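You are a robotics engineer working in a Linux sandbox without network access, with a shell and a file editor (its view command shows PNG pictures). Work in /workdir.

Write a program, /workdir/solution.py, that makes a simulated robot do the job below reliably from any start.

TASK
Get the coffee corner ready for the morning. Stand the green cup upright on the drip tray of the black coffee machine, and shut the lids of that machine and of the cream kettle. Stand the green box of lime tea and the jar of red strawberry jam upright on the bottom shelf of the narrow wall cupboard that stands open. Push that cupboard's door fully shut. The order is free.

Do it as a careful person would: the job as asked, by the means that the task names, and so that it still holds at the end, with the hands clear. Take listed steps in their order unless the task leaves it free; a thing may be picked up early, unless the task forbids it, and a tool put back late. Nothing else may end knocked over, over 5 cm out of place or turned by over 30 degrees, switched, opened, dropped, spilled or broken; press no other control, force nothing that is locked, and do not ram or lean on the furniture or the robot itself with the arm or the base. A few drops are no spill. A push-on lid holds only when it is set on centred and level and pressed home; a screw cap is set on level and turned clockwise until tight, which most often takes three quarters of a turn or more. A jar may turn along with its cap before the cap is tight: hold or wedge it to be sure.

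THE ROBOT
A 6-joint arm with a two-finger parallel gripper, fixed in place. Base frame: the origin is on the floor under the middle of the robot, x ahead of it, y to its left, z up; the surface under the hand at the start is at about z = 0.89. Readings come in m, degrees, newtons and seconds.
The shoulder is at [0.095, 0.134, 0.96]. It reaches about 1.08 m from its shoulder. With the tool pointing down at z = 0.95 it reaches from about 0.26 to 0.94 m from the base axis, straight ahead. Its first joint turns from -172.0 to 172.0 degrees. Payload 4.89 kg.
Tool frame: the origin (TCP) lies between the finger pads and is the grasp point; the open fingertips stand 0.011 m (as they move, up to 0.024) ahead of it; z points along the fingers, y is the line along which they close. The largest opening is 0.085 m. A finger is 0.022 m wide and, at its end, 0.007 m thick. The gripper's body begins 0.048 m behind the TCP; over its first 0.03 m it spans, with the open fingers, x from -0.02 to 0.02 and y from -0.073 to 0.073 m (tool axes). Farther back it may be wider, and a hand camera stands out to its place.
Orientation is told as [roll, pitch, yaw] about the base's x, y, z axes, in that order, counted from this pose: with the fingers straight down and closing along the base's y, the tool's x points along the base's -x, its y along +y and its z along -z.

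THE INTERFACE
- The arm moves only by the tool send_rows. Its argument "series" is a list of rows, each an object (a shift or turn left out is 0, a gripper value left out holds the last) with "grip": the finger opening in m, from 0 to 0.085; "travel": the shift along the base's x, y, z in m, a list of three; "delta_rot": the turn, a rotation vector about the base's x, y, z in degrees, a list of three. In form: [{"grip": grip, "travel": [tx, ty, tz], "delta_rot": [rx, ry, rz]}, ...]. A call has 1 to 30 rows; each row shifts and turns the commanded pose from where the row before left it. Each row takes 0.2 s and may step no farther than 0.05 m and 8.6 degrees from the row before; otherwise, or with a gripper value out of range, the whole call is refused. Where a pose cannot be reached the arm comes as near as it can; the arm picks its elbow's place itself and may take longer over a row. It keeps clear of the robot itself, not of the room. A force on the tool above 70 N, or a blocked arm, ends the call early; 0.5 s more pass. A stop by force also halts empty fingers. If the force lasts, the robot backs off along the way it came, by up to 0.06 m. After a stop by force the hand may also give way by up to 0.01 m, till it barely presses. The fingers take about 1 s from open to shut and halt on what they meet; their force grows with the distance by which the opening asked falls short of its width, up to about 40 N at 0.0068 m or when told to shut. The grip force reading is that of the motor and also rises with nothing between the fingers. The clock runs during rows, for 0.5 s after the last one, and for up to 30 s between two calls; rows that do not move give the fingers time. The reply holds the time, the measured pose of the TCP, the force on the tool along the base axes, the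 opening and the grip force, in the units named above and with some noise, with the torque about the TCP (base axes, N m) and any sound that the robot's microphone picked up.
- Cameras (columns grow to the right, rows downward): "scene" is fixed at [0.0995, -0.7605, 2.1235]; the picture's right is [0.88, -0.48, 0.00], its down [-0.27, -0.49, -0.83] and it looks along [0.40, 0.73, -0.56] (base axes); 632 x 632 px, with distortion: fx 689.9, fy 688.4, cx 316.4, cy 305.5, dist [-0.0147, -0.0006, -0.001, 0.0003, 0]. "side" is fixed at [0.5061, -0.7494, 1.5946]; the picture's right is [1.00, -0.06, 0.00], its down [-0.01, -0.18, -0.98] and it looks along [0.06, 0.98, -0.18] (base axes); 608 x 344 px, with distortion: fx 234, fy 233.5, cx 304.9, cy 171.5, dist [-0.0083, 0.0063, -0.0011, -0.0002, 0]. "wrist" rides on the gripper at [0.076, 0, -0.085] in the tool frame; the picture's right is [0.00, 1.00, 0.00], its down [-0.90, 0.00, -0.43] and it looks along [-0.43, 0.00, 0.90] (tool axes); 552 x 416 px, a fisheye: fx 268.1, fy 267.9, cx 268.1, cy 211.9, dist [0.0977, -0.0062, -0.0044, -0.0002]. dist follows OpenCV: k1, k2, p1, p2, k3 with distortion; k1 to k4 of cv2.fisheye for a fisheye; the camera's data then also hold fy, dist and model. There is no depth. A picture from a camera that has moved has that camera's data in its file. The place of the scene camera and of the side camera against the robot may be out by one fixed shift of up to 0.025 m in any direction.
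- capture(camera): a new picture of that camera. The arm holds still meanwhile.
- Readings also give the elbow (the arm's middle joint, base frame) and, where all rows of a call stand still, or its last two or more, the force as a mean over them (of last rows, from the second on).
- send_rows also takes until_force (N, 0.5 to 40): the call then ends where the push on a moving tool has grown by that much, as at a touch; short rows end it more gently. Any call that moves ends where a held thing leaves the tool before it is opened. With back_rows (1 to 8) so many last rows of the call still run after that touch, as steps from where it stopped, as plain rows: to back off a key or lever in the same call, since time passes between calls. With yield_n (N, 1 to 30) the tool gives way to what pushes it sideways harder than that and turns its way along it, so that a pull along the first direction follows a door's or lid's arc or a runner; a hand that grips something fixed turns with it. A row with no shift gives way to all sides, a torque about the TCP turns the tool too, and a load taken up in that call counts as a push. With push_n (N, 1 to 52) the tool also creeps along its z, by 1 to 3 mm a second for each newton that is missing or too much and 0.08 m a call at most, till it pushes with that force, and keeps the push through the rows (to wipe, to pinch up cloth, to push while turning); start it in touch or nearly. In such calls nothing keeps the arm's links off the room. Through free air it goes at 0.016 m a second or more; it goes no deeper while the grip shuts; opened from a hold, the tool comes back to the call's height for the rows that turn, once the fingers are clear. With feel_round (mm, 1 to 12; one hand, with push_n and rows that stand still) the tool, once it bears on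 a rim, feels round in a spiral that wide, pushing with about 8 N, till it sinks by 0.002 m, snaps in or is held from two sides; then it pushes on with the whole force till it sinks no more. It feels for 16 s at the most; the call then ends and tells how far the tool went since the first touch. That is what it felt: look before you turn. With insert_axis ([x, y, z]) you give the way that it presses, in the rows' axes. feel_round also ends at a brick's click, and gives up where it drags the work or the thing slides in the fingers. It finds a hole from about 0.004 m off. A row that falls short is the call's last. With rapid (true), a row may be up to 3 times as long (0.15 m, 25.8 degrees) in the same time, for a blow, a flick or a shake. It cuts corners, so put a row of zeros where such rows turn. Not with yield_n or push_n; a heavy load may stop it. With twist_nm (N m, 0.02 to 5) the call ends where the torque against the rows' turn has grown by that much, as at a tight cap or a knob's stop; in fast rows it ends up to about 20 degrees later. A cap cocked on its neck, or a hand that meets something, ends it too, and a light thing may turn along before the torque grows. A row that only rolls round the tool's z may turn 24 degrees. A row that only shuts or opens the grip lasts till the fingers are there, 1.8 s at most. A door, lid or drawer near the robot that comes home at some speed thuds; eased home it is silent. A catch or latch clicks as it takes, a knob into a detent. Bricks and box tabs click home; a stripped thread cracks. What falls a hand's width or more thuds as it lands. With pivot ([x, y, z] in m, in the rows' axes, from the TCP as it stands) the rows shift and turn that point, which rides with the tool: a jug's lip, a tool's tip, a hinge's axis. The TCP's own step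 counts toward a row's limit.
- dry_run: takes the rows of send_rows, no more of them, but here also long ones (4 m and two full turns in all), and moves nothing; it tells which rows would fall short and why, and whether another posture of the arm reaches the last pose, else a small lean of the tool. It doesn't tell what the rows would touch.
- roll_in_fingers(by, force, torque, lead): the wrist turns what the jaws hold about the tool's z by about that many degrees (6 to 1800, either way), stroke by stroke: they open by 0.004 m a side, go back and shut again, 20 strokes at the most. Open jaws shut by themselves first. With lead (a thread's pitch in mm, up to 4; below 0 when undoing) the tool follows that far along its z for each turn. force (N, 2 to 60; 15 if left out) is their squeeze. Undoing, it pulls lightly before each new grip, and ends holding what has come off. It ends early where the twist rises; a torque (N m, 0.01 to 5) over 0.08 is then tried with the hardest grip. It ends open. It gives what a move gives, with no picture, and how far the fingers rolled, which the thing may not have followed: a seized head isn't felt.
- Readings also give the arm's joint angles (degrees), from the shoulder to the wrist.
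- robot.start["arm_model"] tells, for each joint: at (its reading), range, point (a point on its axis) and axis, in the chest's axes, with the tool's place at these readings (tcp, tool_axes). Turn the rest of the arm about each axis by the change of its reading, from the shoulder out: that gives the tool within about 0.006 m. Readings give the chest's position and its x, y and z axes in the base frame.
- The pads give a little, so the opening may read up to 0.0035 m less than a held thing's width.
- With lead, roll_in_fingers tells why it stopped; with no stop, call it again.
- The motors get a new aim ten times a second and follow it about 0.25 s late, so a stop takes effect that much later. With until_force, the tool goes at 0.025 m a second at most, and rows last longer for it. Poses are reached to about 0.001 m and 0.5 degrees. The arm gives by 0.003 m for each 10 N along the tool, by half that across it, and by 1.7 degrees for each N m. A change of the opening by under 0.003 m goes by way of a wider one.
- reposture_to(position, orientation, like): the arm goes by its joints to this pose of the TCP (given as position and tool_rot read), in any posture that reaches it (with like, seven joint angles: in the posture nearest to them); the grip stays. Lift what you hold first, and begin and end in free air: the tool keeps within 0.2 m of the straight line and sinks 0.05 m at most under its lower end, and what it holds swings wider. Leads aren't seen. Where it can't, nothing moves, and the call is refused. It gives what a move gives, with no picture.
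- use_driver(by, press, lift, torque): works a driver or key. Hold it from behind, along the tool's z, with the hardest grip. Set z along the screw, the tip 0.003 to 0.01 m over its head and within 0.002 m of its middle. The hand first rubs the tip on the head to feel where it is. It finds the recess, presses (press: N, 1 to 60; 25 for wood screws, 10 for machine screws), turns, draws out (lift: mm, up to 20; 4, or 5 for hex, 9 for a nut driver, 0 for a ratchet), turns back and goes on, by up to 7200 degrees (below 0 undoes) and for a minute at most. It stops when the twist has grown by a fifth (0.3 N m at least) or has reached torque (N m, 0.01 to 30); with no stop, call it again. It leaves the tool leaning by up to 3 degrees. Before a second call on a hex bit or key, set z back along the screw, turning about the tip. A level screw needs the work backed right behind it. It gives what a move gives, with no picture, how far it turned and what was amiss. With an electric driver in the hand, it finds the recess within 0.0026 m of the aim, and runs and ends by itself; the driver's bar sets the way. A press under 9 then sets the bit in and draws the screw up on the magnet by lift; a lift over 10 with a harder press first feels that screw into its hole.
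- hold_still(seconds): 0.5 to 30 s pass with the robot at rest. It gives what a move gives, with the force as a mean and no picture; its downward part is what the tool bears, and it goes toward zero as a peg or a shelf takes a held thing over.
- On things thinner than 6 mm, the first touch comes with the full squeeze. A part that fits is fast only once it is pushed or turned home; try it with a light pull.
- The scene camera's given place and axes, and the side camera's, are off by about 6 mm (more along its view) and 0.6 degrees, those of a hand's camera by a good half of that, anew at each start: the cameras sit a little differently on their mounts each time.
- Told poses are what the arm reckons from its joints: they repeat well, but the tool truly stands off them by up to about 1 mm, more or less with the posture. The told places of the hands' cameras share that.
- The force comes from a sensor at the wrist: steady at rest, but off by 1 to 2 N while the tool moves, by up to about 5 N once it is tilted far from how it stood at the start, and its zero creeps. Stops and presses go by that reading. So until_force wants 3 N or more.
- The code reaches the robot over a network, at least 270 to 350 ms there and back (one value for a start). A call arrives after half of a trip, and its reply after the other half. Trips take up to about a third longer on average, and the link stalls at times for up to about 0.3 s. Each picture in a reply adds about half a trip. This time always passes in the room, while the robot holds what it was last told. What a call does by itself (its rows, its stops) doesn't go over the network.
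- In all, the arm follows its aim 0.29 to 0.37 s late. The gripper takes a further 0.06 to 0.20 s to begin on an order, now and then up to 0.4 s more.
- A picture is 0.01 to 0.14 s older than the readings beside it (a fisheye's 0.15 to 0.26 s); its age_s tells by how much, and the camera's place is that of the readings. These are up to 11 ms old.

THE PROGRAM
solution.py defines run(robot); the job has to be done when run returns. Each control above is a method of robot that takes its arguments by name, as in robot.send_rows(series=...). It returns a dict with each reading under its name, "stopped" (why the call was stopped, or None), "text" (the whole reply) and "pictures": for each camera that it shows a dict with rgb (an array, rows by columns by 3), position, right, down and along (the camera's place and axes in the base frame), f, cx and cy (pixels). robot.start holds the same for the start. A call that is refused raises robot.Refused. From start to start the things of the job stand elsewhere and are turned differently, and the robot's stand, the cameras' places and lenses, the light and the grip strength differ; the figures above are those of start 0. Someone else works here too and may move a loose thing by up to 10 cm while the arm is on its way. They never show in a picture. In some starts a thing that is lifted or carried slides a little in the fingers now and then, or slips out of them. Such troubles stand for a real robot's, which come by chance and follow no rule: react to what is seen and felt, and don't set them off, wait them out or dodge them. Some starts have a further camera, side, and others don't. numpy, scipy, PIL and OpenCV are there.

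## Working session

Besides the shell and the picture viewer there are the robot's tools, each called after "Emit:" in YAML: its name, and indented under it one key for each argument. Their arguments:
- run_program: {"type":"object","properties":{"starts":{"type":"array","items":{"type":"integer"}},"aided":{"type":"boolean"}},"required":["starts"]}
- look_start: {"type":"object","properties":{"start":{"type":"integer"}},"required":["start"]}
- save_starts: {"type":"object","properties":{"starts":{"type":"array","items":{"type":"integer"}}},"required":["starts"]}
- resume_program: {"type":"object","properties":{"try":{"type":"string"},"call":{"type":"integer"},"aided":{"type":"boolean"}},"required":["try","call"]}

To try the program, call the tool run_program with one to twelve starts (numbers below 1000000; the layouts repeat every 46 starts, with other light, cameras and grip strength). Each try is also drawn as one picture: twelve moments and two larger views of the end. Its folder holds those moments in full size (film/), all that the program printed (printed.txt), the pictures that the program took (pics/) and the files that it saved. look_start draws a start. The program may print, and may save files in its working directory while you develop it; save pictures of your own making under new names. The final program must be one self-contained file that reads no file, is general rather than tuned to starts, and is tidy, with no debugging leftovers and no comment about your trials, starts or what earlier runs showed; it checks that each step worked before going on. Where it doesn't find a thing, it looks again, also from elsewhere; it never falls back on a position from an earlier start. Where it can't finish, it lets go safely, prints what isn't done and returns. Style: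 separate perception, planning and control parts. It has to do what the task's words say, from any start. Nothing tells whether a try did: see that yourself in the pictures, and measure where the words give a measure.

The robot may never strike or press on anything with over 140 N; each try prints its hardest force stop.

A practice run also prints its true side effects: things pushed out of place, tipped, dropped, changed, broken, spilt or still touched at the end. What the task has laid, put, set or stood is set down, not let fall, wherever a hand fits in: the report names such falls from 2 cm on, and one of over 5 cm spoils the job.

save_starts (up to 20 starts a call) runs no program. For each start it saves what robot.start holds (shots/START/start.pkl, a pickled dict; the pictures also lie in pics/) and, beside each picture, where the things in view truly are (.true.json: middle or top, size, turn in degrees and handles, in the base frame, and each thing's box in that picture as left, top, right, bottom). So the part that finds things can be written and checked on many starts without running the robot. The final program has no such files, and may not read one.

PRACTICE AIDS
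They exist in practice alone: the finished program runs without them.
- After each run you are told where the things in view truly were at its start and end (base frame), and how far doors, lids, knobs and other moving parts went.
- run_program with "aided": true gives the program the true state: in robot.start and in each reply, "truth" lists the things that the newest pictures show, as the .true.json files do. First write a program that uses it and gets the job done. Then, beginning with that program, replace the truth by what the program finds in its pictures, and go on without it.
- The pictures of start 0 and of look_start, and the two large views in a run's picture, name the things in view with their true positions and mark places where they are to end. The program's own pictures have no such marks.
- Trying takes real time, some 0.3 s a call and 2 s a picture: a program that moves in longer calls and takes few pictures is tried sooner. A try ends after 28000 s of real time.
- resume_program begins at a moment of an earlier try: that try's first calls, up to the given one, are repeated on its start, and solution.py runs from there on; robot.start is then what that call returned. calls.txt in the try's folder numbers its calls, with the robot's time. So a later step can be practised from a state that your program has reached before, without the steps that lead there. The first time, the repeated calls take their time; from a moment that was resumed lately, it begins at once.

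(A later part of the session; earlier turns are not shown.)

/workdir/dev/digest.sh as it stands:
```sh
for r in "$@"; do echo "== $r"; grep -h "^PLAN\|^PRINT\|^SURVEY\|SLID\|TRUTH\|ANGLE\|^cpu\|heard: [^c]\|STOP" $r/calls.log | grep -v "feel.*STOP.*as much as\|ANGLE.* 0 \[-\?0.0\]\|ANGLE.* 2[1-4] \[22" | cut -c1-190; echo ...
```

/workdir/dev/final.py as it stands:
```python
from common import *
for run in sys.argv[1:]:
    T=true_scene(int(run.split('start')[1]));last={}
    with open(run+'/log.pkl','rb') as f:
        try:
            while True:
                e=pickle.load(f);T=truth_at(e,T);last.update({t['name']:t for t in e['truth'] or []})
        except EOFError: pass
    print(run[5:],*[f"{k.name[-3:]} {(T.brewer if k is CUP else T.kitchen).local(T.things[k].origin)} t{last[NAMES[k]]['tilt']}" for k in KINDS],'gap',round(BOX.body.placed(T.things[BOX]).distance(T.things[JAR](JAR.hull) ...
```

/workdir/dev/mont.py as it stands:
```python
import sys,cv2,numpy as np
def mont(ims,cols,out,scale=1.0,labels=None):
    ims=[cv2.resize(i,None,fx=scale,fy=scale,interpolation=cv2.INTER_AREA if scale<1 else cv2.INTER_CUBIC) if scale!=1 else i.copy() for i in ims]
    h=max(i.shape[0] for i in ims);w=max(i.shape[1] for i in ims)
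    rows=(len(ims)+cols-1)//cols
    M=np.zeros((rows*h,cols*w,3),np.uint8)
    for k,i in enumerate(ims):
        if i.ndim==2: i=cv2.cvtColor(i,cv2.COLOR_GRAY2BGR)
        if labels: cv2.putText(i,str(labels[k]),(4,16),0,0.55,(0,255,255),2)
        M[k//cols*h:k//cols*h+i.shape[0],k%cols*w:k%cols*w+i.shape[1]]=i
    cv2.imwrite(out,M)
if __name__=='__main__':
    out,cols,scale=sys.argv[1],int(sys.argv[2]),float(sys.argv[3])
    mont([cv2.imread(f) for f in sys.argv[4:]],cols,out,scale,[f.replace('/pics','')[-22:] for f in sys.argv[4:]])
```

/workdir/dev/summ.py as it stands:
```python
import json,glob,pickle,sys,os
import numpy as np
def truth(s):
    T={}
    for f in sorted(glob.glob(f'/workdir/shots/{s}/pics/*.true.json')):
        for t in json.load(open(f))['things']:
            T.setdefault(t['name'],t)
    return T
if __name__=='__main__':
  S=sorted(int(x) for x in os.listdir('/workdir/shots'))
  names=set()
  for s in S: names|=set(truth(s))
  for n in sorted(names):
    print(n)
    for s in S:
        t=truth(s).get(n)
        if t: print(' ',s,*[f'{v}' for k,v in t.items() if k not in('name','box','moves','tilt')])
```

Emit:
run_program:
  starts: [165,166,167,169,170,171,140,149,150,154]
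  aided: true

```text
start 165: the program ran to its end; ended at 415 s after 133 calls; force stops 0; side effects: none; picture: runs/012_start165/film.png
truly, at the start (base frame, m): coffee brewer lid middle [0.731, 0.361, 1.251], turned to 75.0 degrees (shut 0.0, open 80.0); kettle lid middle [0.826, 0.195, 1.161], turned to 75.0 degrees (shut 0.0, open 82.0); jam jar middle [0.56, 0.025, 0.937], turned -30.0 degrees; narrow wall cupboard bottom shelf top [0.812, 0.317, 1.497], turned -45.0 degrees; lime tea box middle [0.733, 0.046, 0.95], turned 43.0 degrees; coffee cup middle [0.495, 0.181, 0.929], turned 118.0 degrees; coffee brewer cup tray top [0.63, 0.28, 0.912], turned -51.0 degrees; narrow wall cupboard door middle [0.679, -0.083, 1.828], turned to 90.0 degrees (shut 0.0, open 95.0); coffee brewer cup button middle [0.636, 0.251, 1.13], slid to -0.0 (shut 0.0, open 0.002); coffee brewer power button middle [0.603, 0.292, 1.13], slid to -0.0 (shut 0.0, open 0.002); coffee brewer middle [0.701, 0.338, 1.031], turned -51.0 degrees
truly, at the end (base frame, m): coffee brewer lid middle [0.675, 0.317, 1.192], turned to -0.0 degrees (shut 0.0, open 80.0); kettle lid middle [0.861, 0.22, 1.105], turned to -0.0 degrees (shut 0.0, open 82.0); narrow wall cupboard bottom shelf top [0.812, 0.317, 1.497], turned -45.0 degrees; coffee cup middle [0.628, 0.297, 0.951], turned 96.0 degrees; coffee brewer cup tray top [0.63, 0.28, 0.912], turned -51.0 degrees; narrow wall cupboard door middle [0.692, 0.197, 1.828], turned to -0.0 degrees (shut 0.0, open 95.0); coffee brewer power button middle [0.603, 0.292, 1.13], slid to -0.0 (shut 0.0, open 0.002); coffee brewer cup button middle [0.636, 0.251, 1.13], slid to -0.0 (shut 0.0, open 0.002)
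truly, parts that move: coffee brewer lid turns from 0 (shut) to 80 (open) degrees: 75 at the start, -0 to 75 on the way, -0 at the end; kettle lid turns from 0 (shut) to 82 (open) degrees: 75 at the start, -0 to 75 on the way, -0 at the end; narrow wall cupboard door turns from 0 (shut) to 95 (open) degrees: 90 at the start, 0 to 90 on the way, -0 at the end; coffee brewer cup button slides from 0 (shut) to 2 (open) mm: -0 at the start, -0 to -0 on the way, -0 at the end; coffee brewer power button slides from 0 (shut) to 2 (open) mm: -0 at the start, -0 to -0 on the way, -0 at the end; dishwasher start button slides from 0 (shut) to 2 (open) mm: -0 at the start, -0 to -0 on the way, -0 at the end; kettle switch turns from 0 (shut) to 14 (open) degrees: 0 at the start, 0 to 0 on the way, 0 at the end; oven mode dial turns from 0 (shut) to 270 (open) degrees: 0 at the start, 0 to 0 on the way, 0 at the end
The coffee corner is ready.

start 166: the program ran to its end; ended at 457 s after 145 calls; force stops 0; side effects: none; picture: runs/012_start166/film.png
truly, at the start (base frame, m): coffee brewer lid middle [0.731, 0.361, 1.251], turned to 75.0 degrees (shut 0.0, open 80.0); kettle lid middle [0.826, 0.195, 1.161], turned to 75.0 degrees (shut 0.0, open 82.0); jam jar middle [0.463, 0.067, 0.937], turned 155.0 degrees; lime tea box middle [0.58, -0.011, 0.95], turned -142.0 degrees; coffee cup middle [0.365, 0.306, 0.929], turned 118.0 degrees; coffee brewer cup tray top [0.63, 0.28, 0.912], turned -51.0 degrees; narrow wall cupboard door middle [0.679, -0.083, 1.828], turned to 90.0 degrees (shut 0.0, open 95.0); coffee brewer cup button middle [0.636, 0.251, 1.13], slid to -0.0 (shut 0.0, open 0.002); coffee brewer power button middle [0.603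, 0.292, 1.13], slid to -0.0 (shut 0.0, open 0.002); coffee brewer middle [0.701, 0.338, 1.031], turned -51.0 degrees
truly, at the end (base frame, m): coffee brewer lid middle [0.675, 0.317, 1.192], turned to -0.0 degrees (shut 0.0, open 80.0); kettle lid middle [0.861, 0.22, 1.105], turned to -0.0 degrees (shut 0.0, open 82.0); jam jar middle [0.699, 0.306, 1.544], turned 146.0 degrees; narrow wall cupboard bottom shelf top [0.812, 0.317, 1.497], turned -45.0 degrees; lime tea box middle [0.789, 0.22, 1.557], turned -142.0 degrees; coffee cup middle [0.626, 0.296, 0.951], turned 99.0 degrees; coffee brewer cup tray top [0.63, 0.28, 0.912], turned -51.0 degrees; narrow wall cupboard door middle [0.692, 0.197, 1.828], turned to -0.0 degrees (shut 0.0, open 95.0); coffee brewer power button middle [0.603, 0.292, 1.13], slid to -0.0 (shut 0.0, open 0.002); coffee brewer cup button middle [0.636, 0.251, 1.13], slid to -0.0 (shut 0.0, open 0.002)
truly, parts that move: coffee brewer lid turns from 0 (shut) to 80 (open) degrees: 75 at the start, -0 to 75 on the way, -0 at the end; kettle lid turns from 0 (shut) to 82 (open) degrees: 75 at the start, -0 to 75 on the way, -0 at the end; narrow wall cupboard door turns from 0 (shut) to 95 (open) degrees: 90 at the start, 0 to 90 on the way, -0 at the end; coffee brewer cup button slides from 0 (shut) to 2 (open) mm: -0 at the start, -0 to -0 on the way, -0 at the end; coffee brewer power button slides from 0 (shut) to 2 (open) mm: -0 at the start, -0 to -0 on the way, -0 at the end; dishwasher start button slides from 0 (shut) to 2 (open) mm: -0 at the start, -0 to -0 on the way, -0 at the end; kettle switch turns from 0 (shut) to 14 (open) degrees: 0 at the start, 0 to 0 on the way, 0 at the end; oven mode dial turns from 0 (shut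) to 270 (open) degrees: 0 at the start, 0 to 0 on the way, 0 at the end
Could not pick up the cup: things are not where they were.
The coffee corner is ready.

start 167: the program ran to its end; ended at 566 s after 180 calls; force stops 0; side effects: none; picture: runs/012_start167/film.png
truly, at the start (base frame, m): coffee brewer lid middle [0.766, 0.326, 1.251], turned to 75.0 degrees (shut 0.0, open 80.0); kettle lid middle [0.861, 0.16, 1.161], turned to 75.0 degrees (shut 0.0, open 82.0); jam jar middle [0.447, 0.057, 0.937], turned 52.0 degrees; narrow wall cupboard bottom shelf top [0.848, 0.282, 1.497], turned -45.0 degrees; lime tea box middle [0.563, -0.045, 0.95], turned -67.0 degrees; coffee cup middle [0.453, 0.187, 0.929], turned -132.0 degrees; coffee brewer cup tray top [0.665, 0.245, 0.912], turned -51.0 degrees; narrow wall cupboard door middle [0.715, -0.118, 1.828], turned to 90.0 degrees (shut 0.0, open 95.0); coffee brewer cup button middle [0.671, 0.216, 1.13], slid to -0.0 (shut 0.0, open 0.002); coffee brewer power button middle [0.639, 0.256, 1.13], slid to -0.0 (shut 0.0, open 0.002); coffee brewer middle [0.737, 0.303, 1.031], turned -51.0 degrees
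truly, at the end (base frame, m): coffee brewer lid middle [0.71, 0.281, 1.192], turned to -0.0 degrees (shut 0.0, open 80.0); kettle lid middle [0.896, 0.185, 1.105], turned to -0.0 degrees (shut 0.0, open 82.0); jam jar middle [0.718, 0.29, 1.544], turned 56.0 degrees; narrow wall cupboard bottom shelf top [0.848, 0.282, 1.497], turned -45.0 degrees; lime tea box middle [0.806, 0.207, 1.557], turned -163.0 degrees; coffee cup middle [0.681, 0.239, 0.951], turned -14.0 degrees; coffee brewer cup tray top [0.665, 0.245, 0.912], turned -51.0 degrees; narrow wall cupboard door middle [0.727, 0.162, 1.828], turned to -0.0 degrees (shut 0.0, open 95.0); coffee brewer power button middle [0.639, 0.256, 1.13], slid to -0.0 (shut 0.0, open 0.002); coffee brewer cup button middle [0.671, 0.216, 1.13], slid to -0.0 (shut 0.0, open 0.002)
truly, parts that move: coffee brewer lid turns from 0 (shut) to 80 (open) degrees: 75 at the start, -0 to 75 on the way, -0 at the end; kettle lid turns from 0 (shut) to 82 (open) degrees: 75 at the start, -0 to 75 on the way, -0 at the end; narrow wall cupboard door turns from 0 (shut) to 95 (open) degrees: 90 at the start, 0 to 90 on the way, -0 at the end; coffee brewer cup button slides from 0 (shut) to 2 (open) mm: -0 at the start, -0 to -0 on the way, -0 at the end; coffee brewer power button slides from 0 (shut) to 2 (open) mm: -0 at the start, -0 to -0 on the way, -0 at the end; dishwasher start button slides from 0 (shut) to 2 (open) mm: -0 at the start, -0 to -0 on the way, -0 at the end; kettle switch turns from 0 (shut) to 14 (open) degrees: 0 at the start, 0 to 0 on the way, 0 at the end; oven mode dial turns from 0 (shut) to 270 (open) degrees: 0 at the start, 0 to 0 on the way, 0 at the end
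Could not set down the cup: nothing bears it.
Could not set down the cup: nothing bears it.
The coffee corner is ready.

start 169: the program ran to its end; ended at 413 s after 132 calls; force stops 0; side effects: none; picture: runs/012_start169/film.png
truly, at the start (base frame, m): coffee brewer lid middle [0.731, 0.291, 1.251], turned to 75.0 degrees (shut 0.0, open 80.0); kettle lid middle [0.826, 0.125, 1.161], turned to 75.0 degrees (shut 0.0, open 82.0); jam jar middle [0.54, -0.018, 0.937], turned 71.0 degrees; narrow wall cupboard bottom shelf top [0.813, 0.247, 1.497], turned -45.0 degrees; lime tea box middle [0.617, -0.102, 0.95], turned -136.0 degrees; coffee cup middle [0.38, 0.208, 0.929], turned 59.0 degrees; coffee brewer cup tray top [0.63, 0.209, 0.912], turned -51.0 degrees; narrow wall cupboard door middle [0.679, -0.154, 1.828], turned to 90.0 degrees (shut 0.0, open 95.0); coffee brewer power button middle [0.603, 0.221, 1.13], slid to -0.0 (shut 0.0, open 0.002); coffee brewer cup button middle [0.636, 0.181, 1.13], slid to -0.0 (shut 0.0, open 0.002); coffee brewer middle [0.702, 0.267, 1.031], turned -51.0 degrees
truly, at the end (base frame, m): coffee brewer lid middle [0.675, 0.246, 1.192], turned to -0.0 degrees (shut 0.0, open 80.0); kettle lid middle [0.861, 0.149, 1.105], turned to -0.0 degrees (shut 0.0, open 82.0); jam jar middle [0.698, 0.234, 1.544], turned 78.0 degrees; narrow wall cupboard bottom shelf top [0.813, 0.247, 1.497], turned -45.0 degrees; lime tea box middle [0.791, 0.149, 1.557], turned -143.0 degrees; coffee cup middle [0.647, 0.202, 0.951], turned -21.0 degrees; coffee brewer cup tray top [0.63, 0.209, 0.912], turned -51.0 degrees; narrow wall cupboard door middle [0.692, 0.127, 1.828], turned to -0.0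 degrees (shut 0.0, open 95.0); coffee brewer power button middle [0.603, 0.221, 1.13], slid to -0.0 (shut 0.0, open 0.002); coffee brewer cup button middle [0.636, 0.181, 1.13], slid to -0.0 (shut 0.0, open 0.002)
truly, parts that move: coffee brewer lid turns from 0 (shut) to 80 (open) degrees: 75 at the start, -0 to 75 on the way, -0 at the end; kettle lid turns from 0 (shut) to 82 (open) degrees: 75 at the start, -0 to 75 on the way, -0 at the end; narrow wall cupboard door turns from 0 (shut) to 95 (open) degrees: 90 at the start, 0 to 90 on the way, -0 at the end; coffee brewer power button slides from 0 (shut) to 2 (open) mm: -0 at the start, -0 to -0 on the way, -0 at the end; coffee brewer cup button slides from 0 (shut) to 2 (open) mm: -0 at the start, -0 to -0 on the way, -0 at the end; dishwasher start button slides from 0 (shut) to 2 (open) mm: -0 at the start, -0 to -0 on the way, -0 at the end; kettle switch turns from 0 (shut) to 14 (open) degrees: 0 at the start, 0 to 0 on the way, 0 at the end; oven mode dial turns from 0 (shut) to 270 (open) degrees: 0 at the start, 0 to 0 on the way, 0 at the end
The coffee corner is ready.

start 170: the program ran to its end; ended at 521 s after 166 calls; force stops 0; side effects: none; picture: runs/012_start170/film.png
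truly, at the start (base frame, m): coffee brewer lid middle [0.311, 0.722, 1.251], turned to 75.0 degrees (shut 0.0, open 80.0); kettle lid middle [0.496, 0.672, 1.161], turned to 75.0 degrees (shut 0.0, open 82.0); jam jar middle [0.234, 0.455, 0.937], turned -105.0 degrees; narrow wall cupboard bottom shelf top [0.4, 0.749, 1.497], turned 0.0 degrees; lime tea box middle [0.505, 0.39, 0.95], turned -123.0 degrees; coffee cup middle [0.103, 0.494, 0.929], turned 79.0 degrees; coffee brewer cup tray top [0.297, 0.593, 0.912], turned -6.0 degrees; narrow wall cupboard door middle [0.589, 0.372, 1.828], turned to 90.0 degrees (shut 0.0, open 95.0)
truly, at the end (base frame, m): coffee brewer lid middle [0.304, 0.651, 1.192], turned to -0.0 degrees (shut 0.0, open 80.0); kettle lid middle [0.503, 0.714, 1.105], turned to -0.0 degrees (shut 0.0, open 82.0); narrow wall cupboard bottom shelf top [0.4, 0.749, 1.497], turned 0.0 degrees; coffee cup middle [0.283, 0.599, 0.951], turned 146.0 degrees; coffee brewer cup tray top [0.297, 0.593, 0.912], turned -6.0 degrees; narrow wall cupboard door middle [0.4, 0.579, 1.828], turned to -0.0 degrees (shut 0.0, open 95.0)
truly, parts that move: coffee brewer lid turns from 0 (shut) to 80 (open) degrees: 75 at the start, -0 to 75 on the way, -0 at the end; kettle lid turns from 0 (shut) to 82 (open) degrees: 75 at the start, -0 to 75 on the way, -0 at the end; narrow wall cupboard door turns from 0 (shut) to 95 (open) degrees: 90 at the start, 0 to 90 on the way, -0 at the end; dishwasher start button slides from 0 (shut) to 2 (open) mm: -0 at the start, -0 to -0 on the way, -0 at the end; coffee brewer cup button slides from 0 (shut) to 2 (open) mm: -0 at the start, -0 to -0 on the way, -0 at the end; coffee brewer power button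 slides from 0 (shut) to 2 (open) mm: -0 at the start, -0 to -0 on the way, -0 at the end; kettle switch turns from 0 (shut) to 14 (open) degrees: 0 at the start, 0 to 0 on the way, 0 at the end; oven mode dial turns from 0 (shut) to 270 (open) degrees: 0 at the start, 0 to 0 on the way, 0 at the end
Could not pick up the jam jar: it slid in the fingers.
Could not pick up the jam jar: things are not where they were.
The coffee corner is ready.

start 171: the program ran to its end; ended at 466 s after 145 calls; force stops 0; side effects: none; picture: runs/012_start171/film.png
truly, at the start (base frame, m): coffee brewer lid middle [0.731, 0.361, 1.251], turned to 75.0 degrees (shut 0.0, open 80.0); kettle lid middle [0.826, 0.195, 1.161], turned to 75.0 degrees (shut 0.0, open 82.0); jam jar middle [0.735, 0.055, 0.937], turned -35.0 degrees; narrow wall cupboard bottom shelf top [0.812, 0.317, 1.497], turned -45.0 degrees; lime tea box middle [0.511, 0.154, 0.95], turned 90.0 degrees; coffee cup middle [0.433, 0.233, 0.929], turned 59.0 degrees; coffee brewer cup tray top [0.63, 0.28, 0.912], turned -51.0 degrees; narrow wall cupboard door middle [0.679, -0.083, 1.828], turned to 90.0 degrees (shut 0.0, open 95.0); coffee brewer cup button middle [0.636, 0.251, 1.13], slid to -0.0 (shut 0.0, open 0.002); coffee brewer power button middle [0.603, 0.292, 1.13], slid to -0.0 (shut 0.0, open 0.002); coffee brewer middle [0.701, 0.338, 1.031], turned -51.0 degrees
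truly, at the end (base frame, m): coffee brewer lid middle [0.675, 0.317, 1.192], turned to -0.0 degrees (shut 0.0, open 80.0); kettle lid middle [0.861, 0.22, 1.105], turned to -0.0 degrees (shut 0.0, open 82.0); narrow wall cupboard bottom shelf top [0.812, 0.317, 1.497], turned -45.0 degrees; coffee cup middle [0.645, 0.27, 0.951], turned -23.0 degrees; coffee brewer cup tray top [0.63, 0.28, 0.912], turned -51.0 degrees; narrow wall cupboard door middle [0.692, 0.197, 1.828], turned to -0.0 degrees (shut 0.0, open 95.0); coffee brewer power button middle [0.603, 0.292, 1.13], slid to -0.0 (shut 0.0, open 0.002); coffee brewer cup button middle [0.636, 0.251, 1.13], slid to -0.0 (shut 0.0, open 0.002)
truly, parts that move: coffee brewer lid turns from 0 (shut) to 80 (open) degrees: 75 at the start, -0 to 75 on the way, -0 at the end; kettle lid turns from 0 (shut) to 82 (open) degrees: 75 at the start, -0 to 75 on the way, -0 at the end; narrow wall cupboard door turns from 0 (shut) to 95 (open) degrees: 90 at the start, 0 to 90 on the way, -0 at the end; coffee brewer cup button slides from 0 (shut) to 2 (open) mm: -0 at the start, -0 to -0 on the way, -0 at the end; coffee brewer power button slides from 0 (shut) to 2 (open) mm: -0 at the start, -0 to -0 on the way, -0 at the end; dishwasher start button slides from 0 (shut) to 2 (open) mm: -0 at the start, -0 to -0 on the way, -0 at the end; kettle switch turns from 0 (shut) to 14 (open) degrees: 0 at the start, 0 to 0 on the way, 0 at the end
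Could not pick up the tea box: the fingers did not close on it.
The coffee corner is ready.

start 140: the program ran to its end; ended at 502 s after 164 calls; force stops 0; side effects: none; picture: runs/012_start140/film.png
truly, at the start (base frame, m): coffee brewer lid middle [0.731, 0.291, 1.251], turned to 75.0 degrees (shut 0.0, open 80.0); kettle lid middle [0.826, 0.125, 1.161], turned to 75.0 degrees (shut 0.0, open 82.0); jam jar middle [0.536, -0.058, 0.937], turned 30.0 degrees; narrow wall cupboard bottom shelf top [0.813, 0.247, 1.497], turned -45.0 degrees; lime tea box middle [0.708, -0.05, 0.95], turned -94.0 degrees; coffee cup middle [0.408, 0.044, 0.929], turned -155.0 degrees; coffee brewer cup tray top [0.63, 0.209, 0.912], turned -51.0 degrees; narrow wall cupboard door middle [0.679, -0.154, 1.828], turned to 90.0 degrees (shut 0.0, open 95.0); coffee brewer power button middle [0.603, 0.221, 1.13], slid to -0.0 (shut 0.0, open 0.002); coffee brewer cup button middle [0.636, 0.181, 1.13], slid to -0.0 (shut 0.0, open 0.002); coffee brewer middle [0.702, 0.267, 1.031], turned -51.0 degrees; brewer water tank middle [0.778, 0.329, 1.012], turned -51.0 degrees; kettle switch middle [0.763, 0.199, 0.928], turned to 0.0 degrees (shut 0.0, open 14.0); kettle middle [0.838, 0.134, 1.004], turned -145.0 degrees; coffee brewer plug middle [0.937, 0.308, 1.135], turned -45.0 degrees
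truly, at the end (base frame, m): coffee brewer lid middle [0.675, 0.246, 1.192], turned to -0.0 degrees (shut 0.0, open 80.0); kettle lid middle [0.861, 0.149, 1.105], turned to -0.0 degrees (shut 0.0, open 82.0); jam jar middle [0.788, 0.148, 1.544], turned 44.0 degrees; narrow wall cupboard bottom shelf top [0.813, 0.247, 1.497], turned -45.0 degrees; lime tea box middle [0.69, 0.246, 1.557], turned 51.0 degrees; coffee cup middle [0.646, 0.203, 0.951], turned -16.0 degrees; coffee brewer cup tray top [0.63, 0.209, 0.912], turned -51.0 degrees; narrow wall cupboard door middle [0.692, 0.127, 1.828], turned to -0.0 degrees (shut 0.0, open 95.0); coffee brewer power button middle [0.603, 0.221, 1.13], slid to -0.0 (shut 0.0, open 0.002); coffee brewer cup button middle [0.636, 0.181, 1.13], slid to -0.0 (shut 0.0, open 0.002)
truly, parts that move: coffee brewer lid turns from 0 (shut) to 80 (open) degrees: 75 at the start, -0 to 75 on the way, -0 at the end; kettle lid turns from 0 (shut) to 82 (open) degrees: 75 at the start, -0 to 75 on the way, -0 at the end; narrow wall cupboard door turns from 0 (shut) to 95 (open) degrees: 90 at the start, 0 to 90 on the way, -0 at the end; coffee brewer power button slides from 0 (shut) to 2 (open) mm: -0 at the start, -0 to -0 on the way, -0 at the end; coffee brewer cup button slides from 0 (shut) to 2 (open) mm: -0 at the start, -0 to -0 on the way, -0 at the end; kettle switch turns from 0 (shut) to 14 (open) degrees: 0 at the start, 0 to 0 on the way, 0 at the end; dishwasher start button slides from 0 (shut) to 2 (open) mm: -0 at the start, -0 to -0 on the way, -0 at the end; oven mode dial turns from 0 (shut) to 270 (open) degrees: 0 at the start, 0 to 0 on the way, 0 at the end
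The coffee corner is ready.

start 149: the program ran to its end; ended at 423 s after 137 calls; force stops 0; side effects: none; picture: runs/012_start149/film.png
truly, at the start (base frame, m): coffee brewer lid middle [0.695, 0.397, 1.251], turned to 75.0 degrees (shut 0.0, open 80.0); kettle lid middle [0.79, 0.231, 1.161], turned to 75.0 degrees (shut 0.0, open 82.0); jam jar middle [0.471, 0.119, 0.937], turned 13.0 degrees; lime tea box middle [0.556, -0.057, 0.95], turned 112.0 degrees; coffee cup middle [0.266, 0.287, 0.929], turned 159.0 degrees; coffee brewer cup tray top [0.595, 0.315, 0.912], turned -51.0 degrees; narrow wall cupboard door middle [0.644, -0.048, 1.828], turned to 90.0 degrees (shut 0.0, open 95.0); coffee brewer cup button middle [0.601, 0.287, 1.13], slid to -0.0 (shut 0.0, open 0.002); coffee brewer power button middle [0.568, 0.327, 1.13], slid to -0.0 (shut 0.0, open 0.002); coffee brewer middle [0.666, 0.373, 1.031], turned -51.0 degrees; kettle middle [0.802, 0.24, 1.004], turned -145.0 degrees; kettle switch middle [0.727, 0.305, 0.928], turned to 0.0 degrees (shut 0.0, open 14.0)
truly, at the end (base frame, m): coffee brewer lid middle [0.64, 0.352, 1.192], turned to -0.0 degrees (shut 0.0, open 80.0); kettle lid middle [0.825, 0.255, 1.105], turned to -0.0 degrees (shut 0.0, open 82.0); narrow wall cupboard bottom shelf top [0.777, 0.353, 1.497], turned -45.0 degrees; coffee cup middle [0.592, 0.332, 0.951], turned 97.0 degrees; narrow wall cupboard door middle [0.657, 0.233, 1.828], turned to -0.0 degrees (shut 0.0, open 95.0); coffee brewer power button middle [0.568, 0.327, 1.13], slid to -0.0 (shut 0.0, open 0.002)
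truly, parts that move: coffee brewer lid turns from 0 (shut) to 80 (open) degrees: 75 at the start, -0 to 75 on the way, -0 at the end; kettle lid turns from 0 (shut) to 82 (open) degrees: 75 at the start, -0 to 75 on the way, -0 at the end; narrow wall cupboard door turns from 0 (shut) to 95 (open) degrees: 90 at the start, 0 to 90 on the way, -0 at the end; coffee brewer cup button slides from 0 (shut) to 2 (open) mm: -0 at the start, -0 to -0 on the way, -0 at the end; coffee brewer power button slides from 0 (shut) to 2 (open) mm: -0 at the start, -0 to -0 on the way, -0 at the end; kettle switch turns from 0 (shut) to 14 (open) degrees: 0 at the start, 0 to 0 on the way, 0 at the end; dishwasher start button slides from 0 (shut) to 2 (open) mm: -0 at the start, -0 to -0 on the way, -0 at the end; oven mode dial turns from 0 (shut) to 270 (open) degrees: 0 at the start, 0 to 0 on the way, 0 at the end
The coffee corner is ready.

start 150: the program ran to its end; ended at 509 s after 160 calls; force stops 0; side effects: none; picture: runs/012_start150/film.png
truly, at the start (base frame, m): coffee brewer lid middle [0.731, 0.361, 1.251], turned to 75.0 degrees (shut 0.0, open 80.0); kettle lid middle [0.826, 0.195, 1.161], turned to 75.0 degrees (shut 0.0, open 82.0); jam jar middle [0.641, 0.088, 0.937], turned 150.0 degrees; lime tea box middle [0.693, -0.047, 0.95], turned -148.0 degrees; coffee cup middle [0.485, 0.217, 0.929], turned -144.0 degrees; coffee brewer cup tray top [0.63, 0.28, 0.912], turned -51.0 degrees; narrow wall cupboard door middle [0.679, -0.083, 1.828], turned to 90.0 degrees (shut 0.0, open 95.0); coffee brewer cup button middle [0.636, 0.251, 1.13], slid to -0.0 (shut 0.0, open 0.002); coffee brewer power button middle [0.603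, 0.292, 1.13], slid to -0.0 (shut 0.0, open 0.002); coffee brewer middle [0.701, 0.338, 1.031], turned -51.0 degrees
truly, at the end (base frame, m): coffee brewer lid middle [0.675, 0.317, 1.192], turned to -0.0 degrees (shut 0.0, open 80.0); kettle lid middle [0.861, 0.22, 1.105], turned to -0.0 degrees (shut 0.0, open 82.0); jam jar middle [0.689, 0.319, 1.544], turned 151.0 degrees; narrow wall cupboard bottom shelf top [0.812, 0.317, 1.497], turned -45.0 degrees; lime tea box middle [0.788, 0.219, 1.557], turned -140.0 degrees; coffee cup middle [0.644, 0.274, 0.951], turned -14.0 degrees; coffee brewer cup tray top [0.63, 0.28, 0.912], turned -51.0 degrees; narrow wall cupboard door middle [0.692, 0.197, 1.828], turned to -0.0 degrees (shut 0.0, open 95.0); coffee brewer power button middle [0.603, 0.292, 1.13], slid to -0.0 (shut 0.0, open 0.002); coffee brewer cup button middle [0.636, 0.251, 1.13], slid to -0.0 (shut 0.0, open 0.002)
truly, parts that move: coffee brewer lid turns from 0 (shut) to 80 (open) degrees: 75 at the start, -0 to 75 on the way, -0 at the end; kettle lid turns from 0 (shut) to 82 (open) degrees: 75 at the start, -0 to 75 on the way, -0 at the end; narrow wall cupboard door turns from 0 (shut) to 95 (open) degrees: 90 at the start, 0 to 90 on the way, -0 at the end; coffee brewer cup button slides from 0 (shut) to 2 (open) mm: -0 at the start, -0 to -0 on the way, -0 at the end; coffee brewer power button slides from 0 (shut) to 2 (open) mm: -0 at the start, -0 to -0 on the way, -0 at the end; dishwasher start button slides from 0 (shut) to 2 (open) mm: -0 at the start, -0 to -0 on the way, -0 at the end; kettle switch turns from 0 (shut) to 14 (open) degrees: 0 at the start, 0 to 0 on the way, 0 at the end; oven mode dial turns from 0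 (shut) to 270 (open) degrees: 0 at the start, 0 to 0 on the way, 0 at the end
Could not pick up the jam jar: things are not where they were.
Could not set down the jam jar: stopped in row 8: the held thing left the tool; the commanded pose is now the measured one.
The coffee corner is ready.

start 154: the program ran to its end; ended at 526 s after 171 calls; force stops 0; side effects: none; picture: runs/012_start154/film.png
truly, at the start (base frame, m): coffee brewer lid middle [0.731, 0.361, 1.251], turned to 75.0 degrees (shut 0.0, open 80.0); kettle lid middle [0.826, 0.195, 1.161], turned to 75.0 degrees (shut 0.0, open 82.0); jam jar middle [0.564, 0.175, 0.937], turned 133.0 degrees; lime tea box middle [0.711, 0.004, 0.95], turned 84.0 degrees; coffee cup middle [0.417, 0.343, 0.929], turned -107.0 degrees; coffee brewer cup tray top [0.63, 0.28, 0.912], turned -51.0 degrees; narrow wall cupboard door middle [0.679, -0.083, 1.828], turned to 90.0 degrees (shut 0.0, open 95.0); coffee brewer cup button middle [0.636, 0.251, 1.13], slid to -0.0 (shut 0.0, open 0.002); coffee brewer power button middle [0.603, 0.292, 1.13], slid to -0.0 (shut 0.0, open 0.002); coffee brewer middle [0.701, 0.338, 1.031], turned -51.0 degrees
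truly, at the end (base frame, m): coffee brewer lid middle [0.675, 0.317, 1.192], turned to -0.0 degrees (shut 0.0, open 80.0); kettle lid middle [0.861, 0.22, 1.105], turned to -0.0 degrees (shut 0.0, open 82.0); jam jar middle [0.788, 0.218, 1.544], turned 150.0 degrees; narrow wall cupboard bottom shelf top [0.812, 0.317, 1.497], turned -45.0 degrees; lime tea box middle [0.699, 0.306, 1.557], turned 44.0 degrees; coffee cup middle [0.646, 0.273, 0.951], turned -18.0 degrees; coffee brewer cup tray top [0.63, 0.28, 0.912], turned -51.0 degrees; narrow wall cupboard door middle [0.692, 0.197, 1.828], turned to -0.0 degrees (shut 0.0, open 95.0); coffee brewer power button middle [0.603, 0.292, 1.13], slid to -0.0 (shut 0.0, open 0.002); coffee brewer cup button middle [0.636, 0.251, 1.13], slid to -0.0 (shut 0.0, open 0.002)
truly, parts that move: coffee brewer lid turns from 0 (shut) to 80 (open) degrees: 75 at the start, -0 to 75 on the way, -0 at the end; kettle lid turns from 0 (shut) to 82 (open) degrees: 75 at the start, -0 to 75 on the way, -0 at the end; narrow wall cupboard door turns from 0 (shut) to 95 (open) degrees: 90 at the start, 0 to 90 on the way, -0 at the end; coffee brewer cup button slides from 0 (shut) to 2 (open) mm: -0 at the start, -0 to -0 on the way, -0 at the end; coffee brewer power button slides from 0 (shut) to 2 (open) mm: -0 at the start, -0 to -0 on the way, -0 at the end; dishwasher start button slides from 0 (shut) to 2 (open) mm: -0 at the start, -0 to -0 on the way, -0 at the end; kettle switch turns from 0 (shut) to 14 (open) degrees: 0 at the start, 0 to 0 on the way, 0 at the end; dishwasher program dial turns from 0 (shut) to 240 (open) degrees: 0 at the start, 0 to 0 on the way, 0 at the end
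Could not pick up the tea box: the fingers did not close on it.
The coffee corner is ready.
```

```bash
cd /workdir; python3 dev/common.py; python3 dev/final.py runs/012_*; bash dev/digest.sh runs/012_start167 runs/012_start170 runs/012_start171 runs/012_start150 runs/012_start154
```

```text
012_start140 box [-0.284  0.092  1.497] t0 jar [-0.146  0.092  1.497] t0 cup [-0.001 -0.002  0.912] t0 gap 0.073 [-0.0, -0.0, -0.0]
012_start149 box [-0.146  0.093  1.497] t0 jar [-0.286  0.091  1.497] t0 cup [ 0.002 -0.002  0.912] t0 gap 0.073 [-0.0, -0.0, -0.0]
012_start150 box [-0.146  0.092  1.497] t0 jar [-0.286  0.093  1.497] t0 cup [-0.002 -0.004  0.912] t0 gap 0.076 [-0.0, -0.0, -0.0]
012_start154 box [-0.27   0.091  1.497] t0 jar [-0.145  0.091  1.497] t0 cup [-0.    -0.002  0.912] t0 gap 0.061 [-0.0, -0.0, -0.0]
012_start165 box [-0.145  0.09   1.497] t0 jar [-0.271  0.088  1.497] t0 cup [ 0.002 -0.001  0.912] t0 gap 0.056 [-0.0, -0.0, -0.0]
012_start166 box [-0.146  0.093  1.497] t0 jar [-0.27   0.091  1.497] t0 cup [ 0.002 -0.002  0.912] t0 gap 0.059 [-0.0, -0.0, -0.0]
012_start167 box [-0.174  0.096  1.497] t0 jar [-0.295  0.093  1.497] t0 cup [-0.    -0.003  0.912] t0 gap 0.043 [-0.0, -0.0, -0.0]
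012_start169 box [-0.144  0.095  1.497] t0 jar [-0.27   0.089  1.497] t0 cup [-0.    -0.001  0.912] t0 gap 0.059 [-0.0, -0.0, -0.0]
012_start170 box [-0.145  0.094  1.497] t0 jar [-0.271  0.091  1.497] t0 cup [ 0.003 -0.005  0.912] t0 gap 0.057 [-0.0, -0.0, -0.0]
012_start171 box [-0.144  0.096  1.497] t0 jar [-0.269  0.087  1.497] t0 cup [ 0.    -0.003  0.912] t0 gap 0.058 [-0.0, -0.0, -0.0]
== runs/012_start167
SURVEY [0.8609 0.0154 0.    ] -44.91 brewer [-0.3003  0.0228  0.    ] -6.3 kettle [-0.0952  0.1437  0.    ] -10.2 [76, 74, 91] mount 0.78 [[0.861, 0.016, 1.481]]
PLAN tea box h158 p27 [-0.175  0.095  1.497] room 18 cpu 50
     TRUTH lime tea box moved [-0.003  0.003  0.   ] in hand [ 0.012 -0.     0.028] was [ 0.014 -0.002  0.025] tilt 0 foot 0.89
PLAN cup h-45 p40 [-0.3    0.023  0.912] room 13 cpu 63
  #84 267.7 set_down>lower_onto>feel 14r K=[-0.301  0.02   0.984] h74 p39 F=[0.3, 0.4, -0.9] o=0.0708 g=35.0 STOP stopped in row 12: the arm was blocked (forearm on something outside) ['the 
  #85 271.8 set_down>lower_onto>feel 16r K=[-0.3    0.021  0.986] h74 p38 F=[0.8, -0.6, -0.7] o=0.0708 g=34.0 STOP stopped in row 12: the arm was blocked (forearm on something outside) ['the
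  #86 275.6 set_down>lower_onto>feel 17r K=[-0.299  0.022  0.99 ] h74 p38 F=[0.8, 0.4, -0.8] o=0.0708 g=34.3 STOP stopped in row 12: the arm was blocked (forearm on something outside) ['the 
  #87 279.7 set_down>lower_onto>feel 19r K=[-0.298  0.023  0.992] h74 p37 F=[0.6, 0.1, 0.4] o=0.0708 g=34.3 STOP stopped in row 13: the arm was blocked (forearm on something outside) ['the f
  #88 283.6 set_down>lower_onto>feel 19r K=[-0.297  0.025  0.995] h74 p37 F=[0.1, 0.3, -0.6] o=0.0708 g=34.4 STOP stopped in row 11: the arm was blocked (forearm on something outside) ['the 
PRINT Could not set down the cup: nothing bears it.
  #93 298.5 set_down>lower_onto>feel 14r K=[-0.3    0.019  0.983] h74 p39 F=[0.9, 0.4, -0.5] o=0.0708 g=34.7 STOP stopped in row 12: the arm was blocked (forearm on something outside) ['the 
  #94 302.4 set_down>lower_onto>feel 15r K=[-0.3    0.02   0.985] h74 p39 F=[0.3, -0.3, 0.1] o=0.0708 g=34.4 STOP stopped in row 12: the arm was blocked (forearm on something outside) ['the 
  #95 306.2 set_down>lower_onto>feel 16r K=[-0.299  0.021  0.988] h74 p38 F=[0.1, -0.6, 0.1] o=0.0708 g=34.3 STOP stopped in row 12: the arm was blocked (forearm on something outside) ['the 
  #96 310.1 set_down>lower_onto>feel 17r K=[-0.299  0.023  0.99 ] h74 p38 F=[0.3, 0.2, 0.4] o=0.0708 g=34.5 STOP stopped in row 12: the arm was blocked (forearm on something outside) ['the f
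  #97 313.9 set_down>lower_onto>feel 18r K=[-0.298  0.024  0.994] h74 p37 F=[0.8, 0.3, -0.1] o=0.0708 g=34.0 STOP stopped in row 11: the arm was blocked (forearm on something outside) ['the 
PRINT Could not set down the cup: nothing bears it.
PLAN cup h-45 p40 [-0.3    0.023  0.912] room 13 cpu 78
PLAN jam jar h95 p21 [-0.295  0.09   1.497] room 11 cpu 98
PRINT The coffee corner is ready.
cpu 112
bigerr 0 lost 0
== runs/012_start170
SURVEY [0.5976 0.5706 0.    ] 0.17 brewer [-0.3003  0.0239  0.    ] -6.6 kettle [-0.0953  0.1445  0.    ] -10.0 [76, 74, 90] mount 0.76 [[0.598, 0.57, 1.481]]
PLAN tea box h57 p24 [-0.145  0.095  1.497] room 27 cpu 51
PLAN jam jar h100 p30 [-0.27   0.09   1.497] room 24 cpu 65
     TRUTH jam jar moved [-0.001  0.009  0.   ] in hand [ 0.036 -0.001  0.035] was [ 0.013 -0.     0.012] tilt 0 foot 0.89
   HOLD jam jar SLID [ 0.023 -0.     0.022] 1.7  e2
PRINT Could not pick up the jam jar: it slid in the fingers.
PLAN jam jar h100 p30 [-0.27   0.09   1.497] room 24 cpu 78
     TRUTH jam jar moved [ 0.032 -0.054  0.   ] in hand [ 0.067 -0.023  0.078] was [0.073 0.001 0.178] tilt 0 foot 0.89
PRINT Could not pick up the jam jar: things are not where they were.
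PLAN jam jar h20 p30 [-0.27   0.09   1.497] room 24 cpu 86
PLAN cup h30 p35 [-0.3    0.024  0.912] room 16 cpu 98
     TRUTH coffee cup moved [-0.006  0.108 -0.011] in hand [0.01  0.014 0.025] was [0.006 0.014 0.023] tilt 3 foot 0.915
PRINT The coffee corner is ready.
cpu 109
bigerr 0 lost 0
== runs/012_start171
SURVEY [0.8267 0.05   0.    ] -44.98 brewer [-0.3     0.0236  0.    ] -6.3 kettle [-0.0957  0.1443  0.    ] -9.9 [77, 74, 90] mount 0.83 [[0.826, 0.051, 1.481]]
PLAN tea box h134 p24 [-0.145  0.095  1.497] room 29 cpu 50
PRINT Could not pick up the tea box: the fingers did not close on it.
PLAN tea box h134 p24 [-0.145  0.095  1.497] room 29 cpu 67
PLAN jam jar h45 p30 [-0.27   0.09   1.497] room 24 cpu 84
PLAN cup h145 p35 [-0.3    0.024  0.912] room 18 cpu 96
PRINT The coffee corner is ready.
cpu 107
bigerr 6 lost 1
== runs/012_start150
SURVEY [0.8257 0.052  0.    ] -44.84 brewer [-0.2997  0.0235  0.    ] -6.5 kettle [-0.0943  0.1444  0.    ] -10.0 [76, 74, 90] mount 0.79 [[0.826, 0.051, 1.481]]
PLAN tea box h77 p24 [-0.145  0.095  1.497] room 29 cpu 53
     TRUTH lime tea box moved [-0.011  0.088  0.293] in hand [ 0.02  -0.     0.027] was [0.014 0.    0.026] tilt 5 foot 1.506
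PLAN jam jar h55 p30 [-0.285  0.09   1.497] room 24 cpu 72
     TRUTH jam jar moved [-0.039  0.063  0.   ] in hand [0.052 0.069 0.105] was [ 0.074 -0.001  0.178] tilt 0 foot 0.89
PRINT Could not pick up the jam jar: things are not where they were.
PLAN jam jar h95 p30 [-0.285  0.09   1.497] room 24 cpu 78
  #84 280.3 set_down>line_up>go 17r K=[-0.235 -0.088  1.099] h95 p30 F=[1.3, 0.5, 2.9] o=0.0 g=16.5 STOP stopped in row 8: the held thing left the tool 
     TRUTH jam jar moved [ 0.003  0.006 -0.03 ] in hand [ 0.137 -0.005  0.087] was [0.011 0.001 0.016] tilt 0 foot 0.89
PRINT Could not set down the jam jar: stopped in row 8: the held thing left the tool; the commanded pose is now the measured one.
PLAN jam jar h105 p30 [-0.285  0.09   1.497] room 24 cpu 93
PLAN cup h-45 p40 [-0.3    0.024  0.912] room 15 cpu 108
PRINT The coffee corner is ready.
cpu 119
bigerr 0 lost 0
== runs/012_start154
SURVEY [ 0.8256  0.0508 -0.    ] -44.99 brewer [-0.3002  0.0231  0.    ] -6.3 kettle [-0.0954  0.1442  0.    ] -10.0 [76, 74, 90] mount 0.78 [[0.826, 0.051, 1.481]]
PLAN jam jar h45 p30 [-0.145  0.09   1.497] room 24 cpu 53
PLAN cup h-15 p35 [-0.3    0.023  0.912] room 16 cpu 71
PLAN tea box h129 p90 [-0.07 -0.09  0.89] room 18 cpu 85
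PRINT Could not pick up the tea box: the fingers did not close on it.
PLAN tea box h129 p90 [-0.07 -0.14  0.89] room 19 cpu 97
PLAN tea box h120 p27 [-0.27   0.095  1.497] room 20 cpu 110
   HOLD tea box SLID [0.    0.001 0.006] 1.6  e6/2d
PRINT The coffee corner is ready.
cpu 126
bigerr 0 lost 0
```

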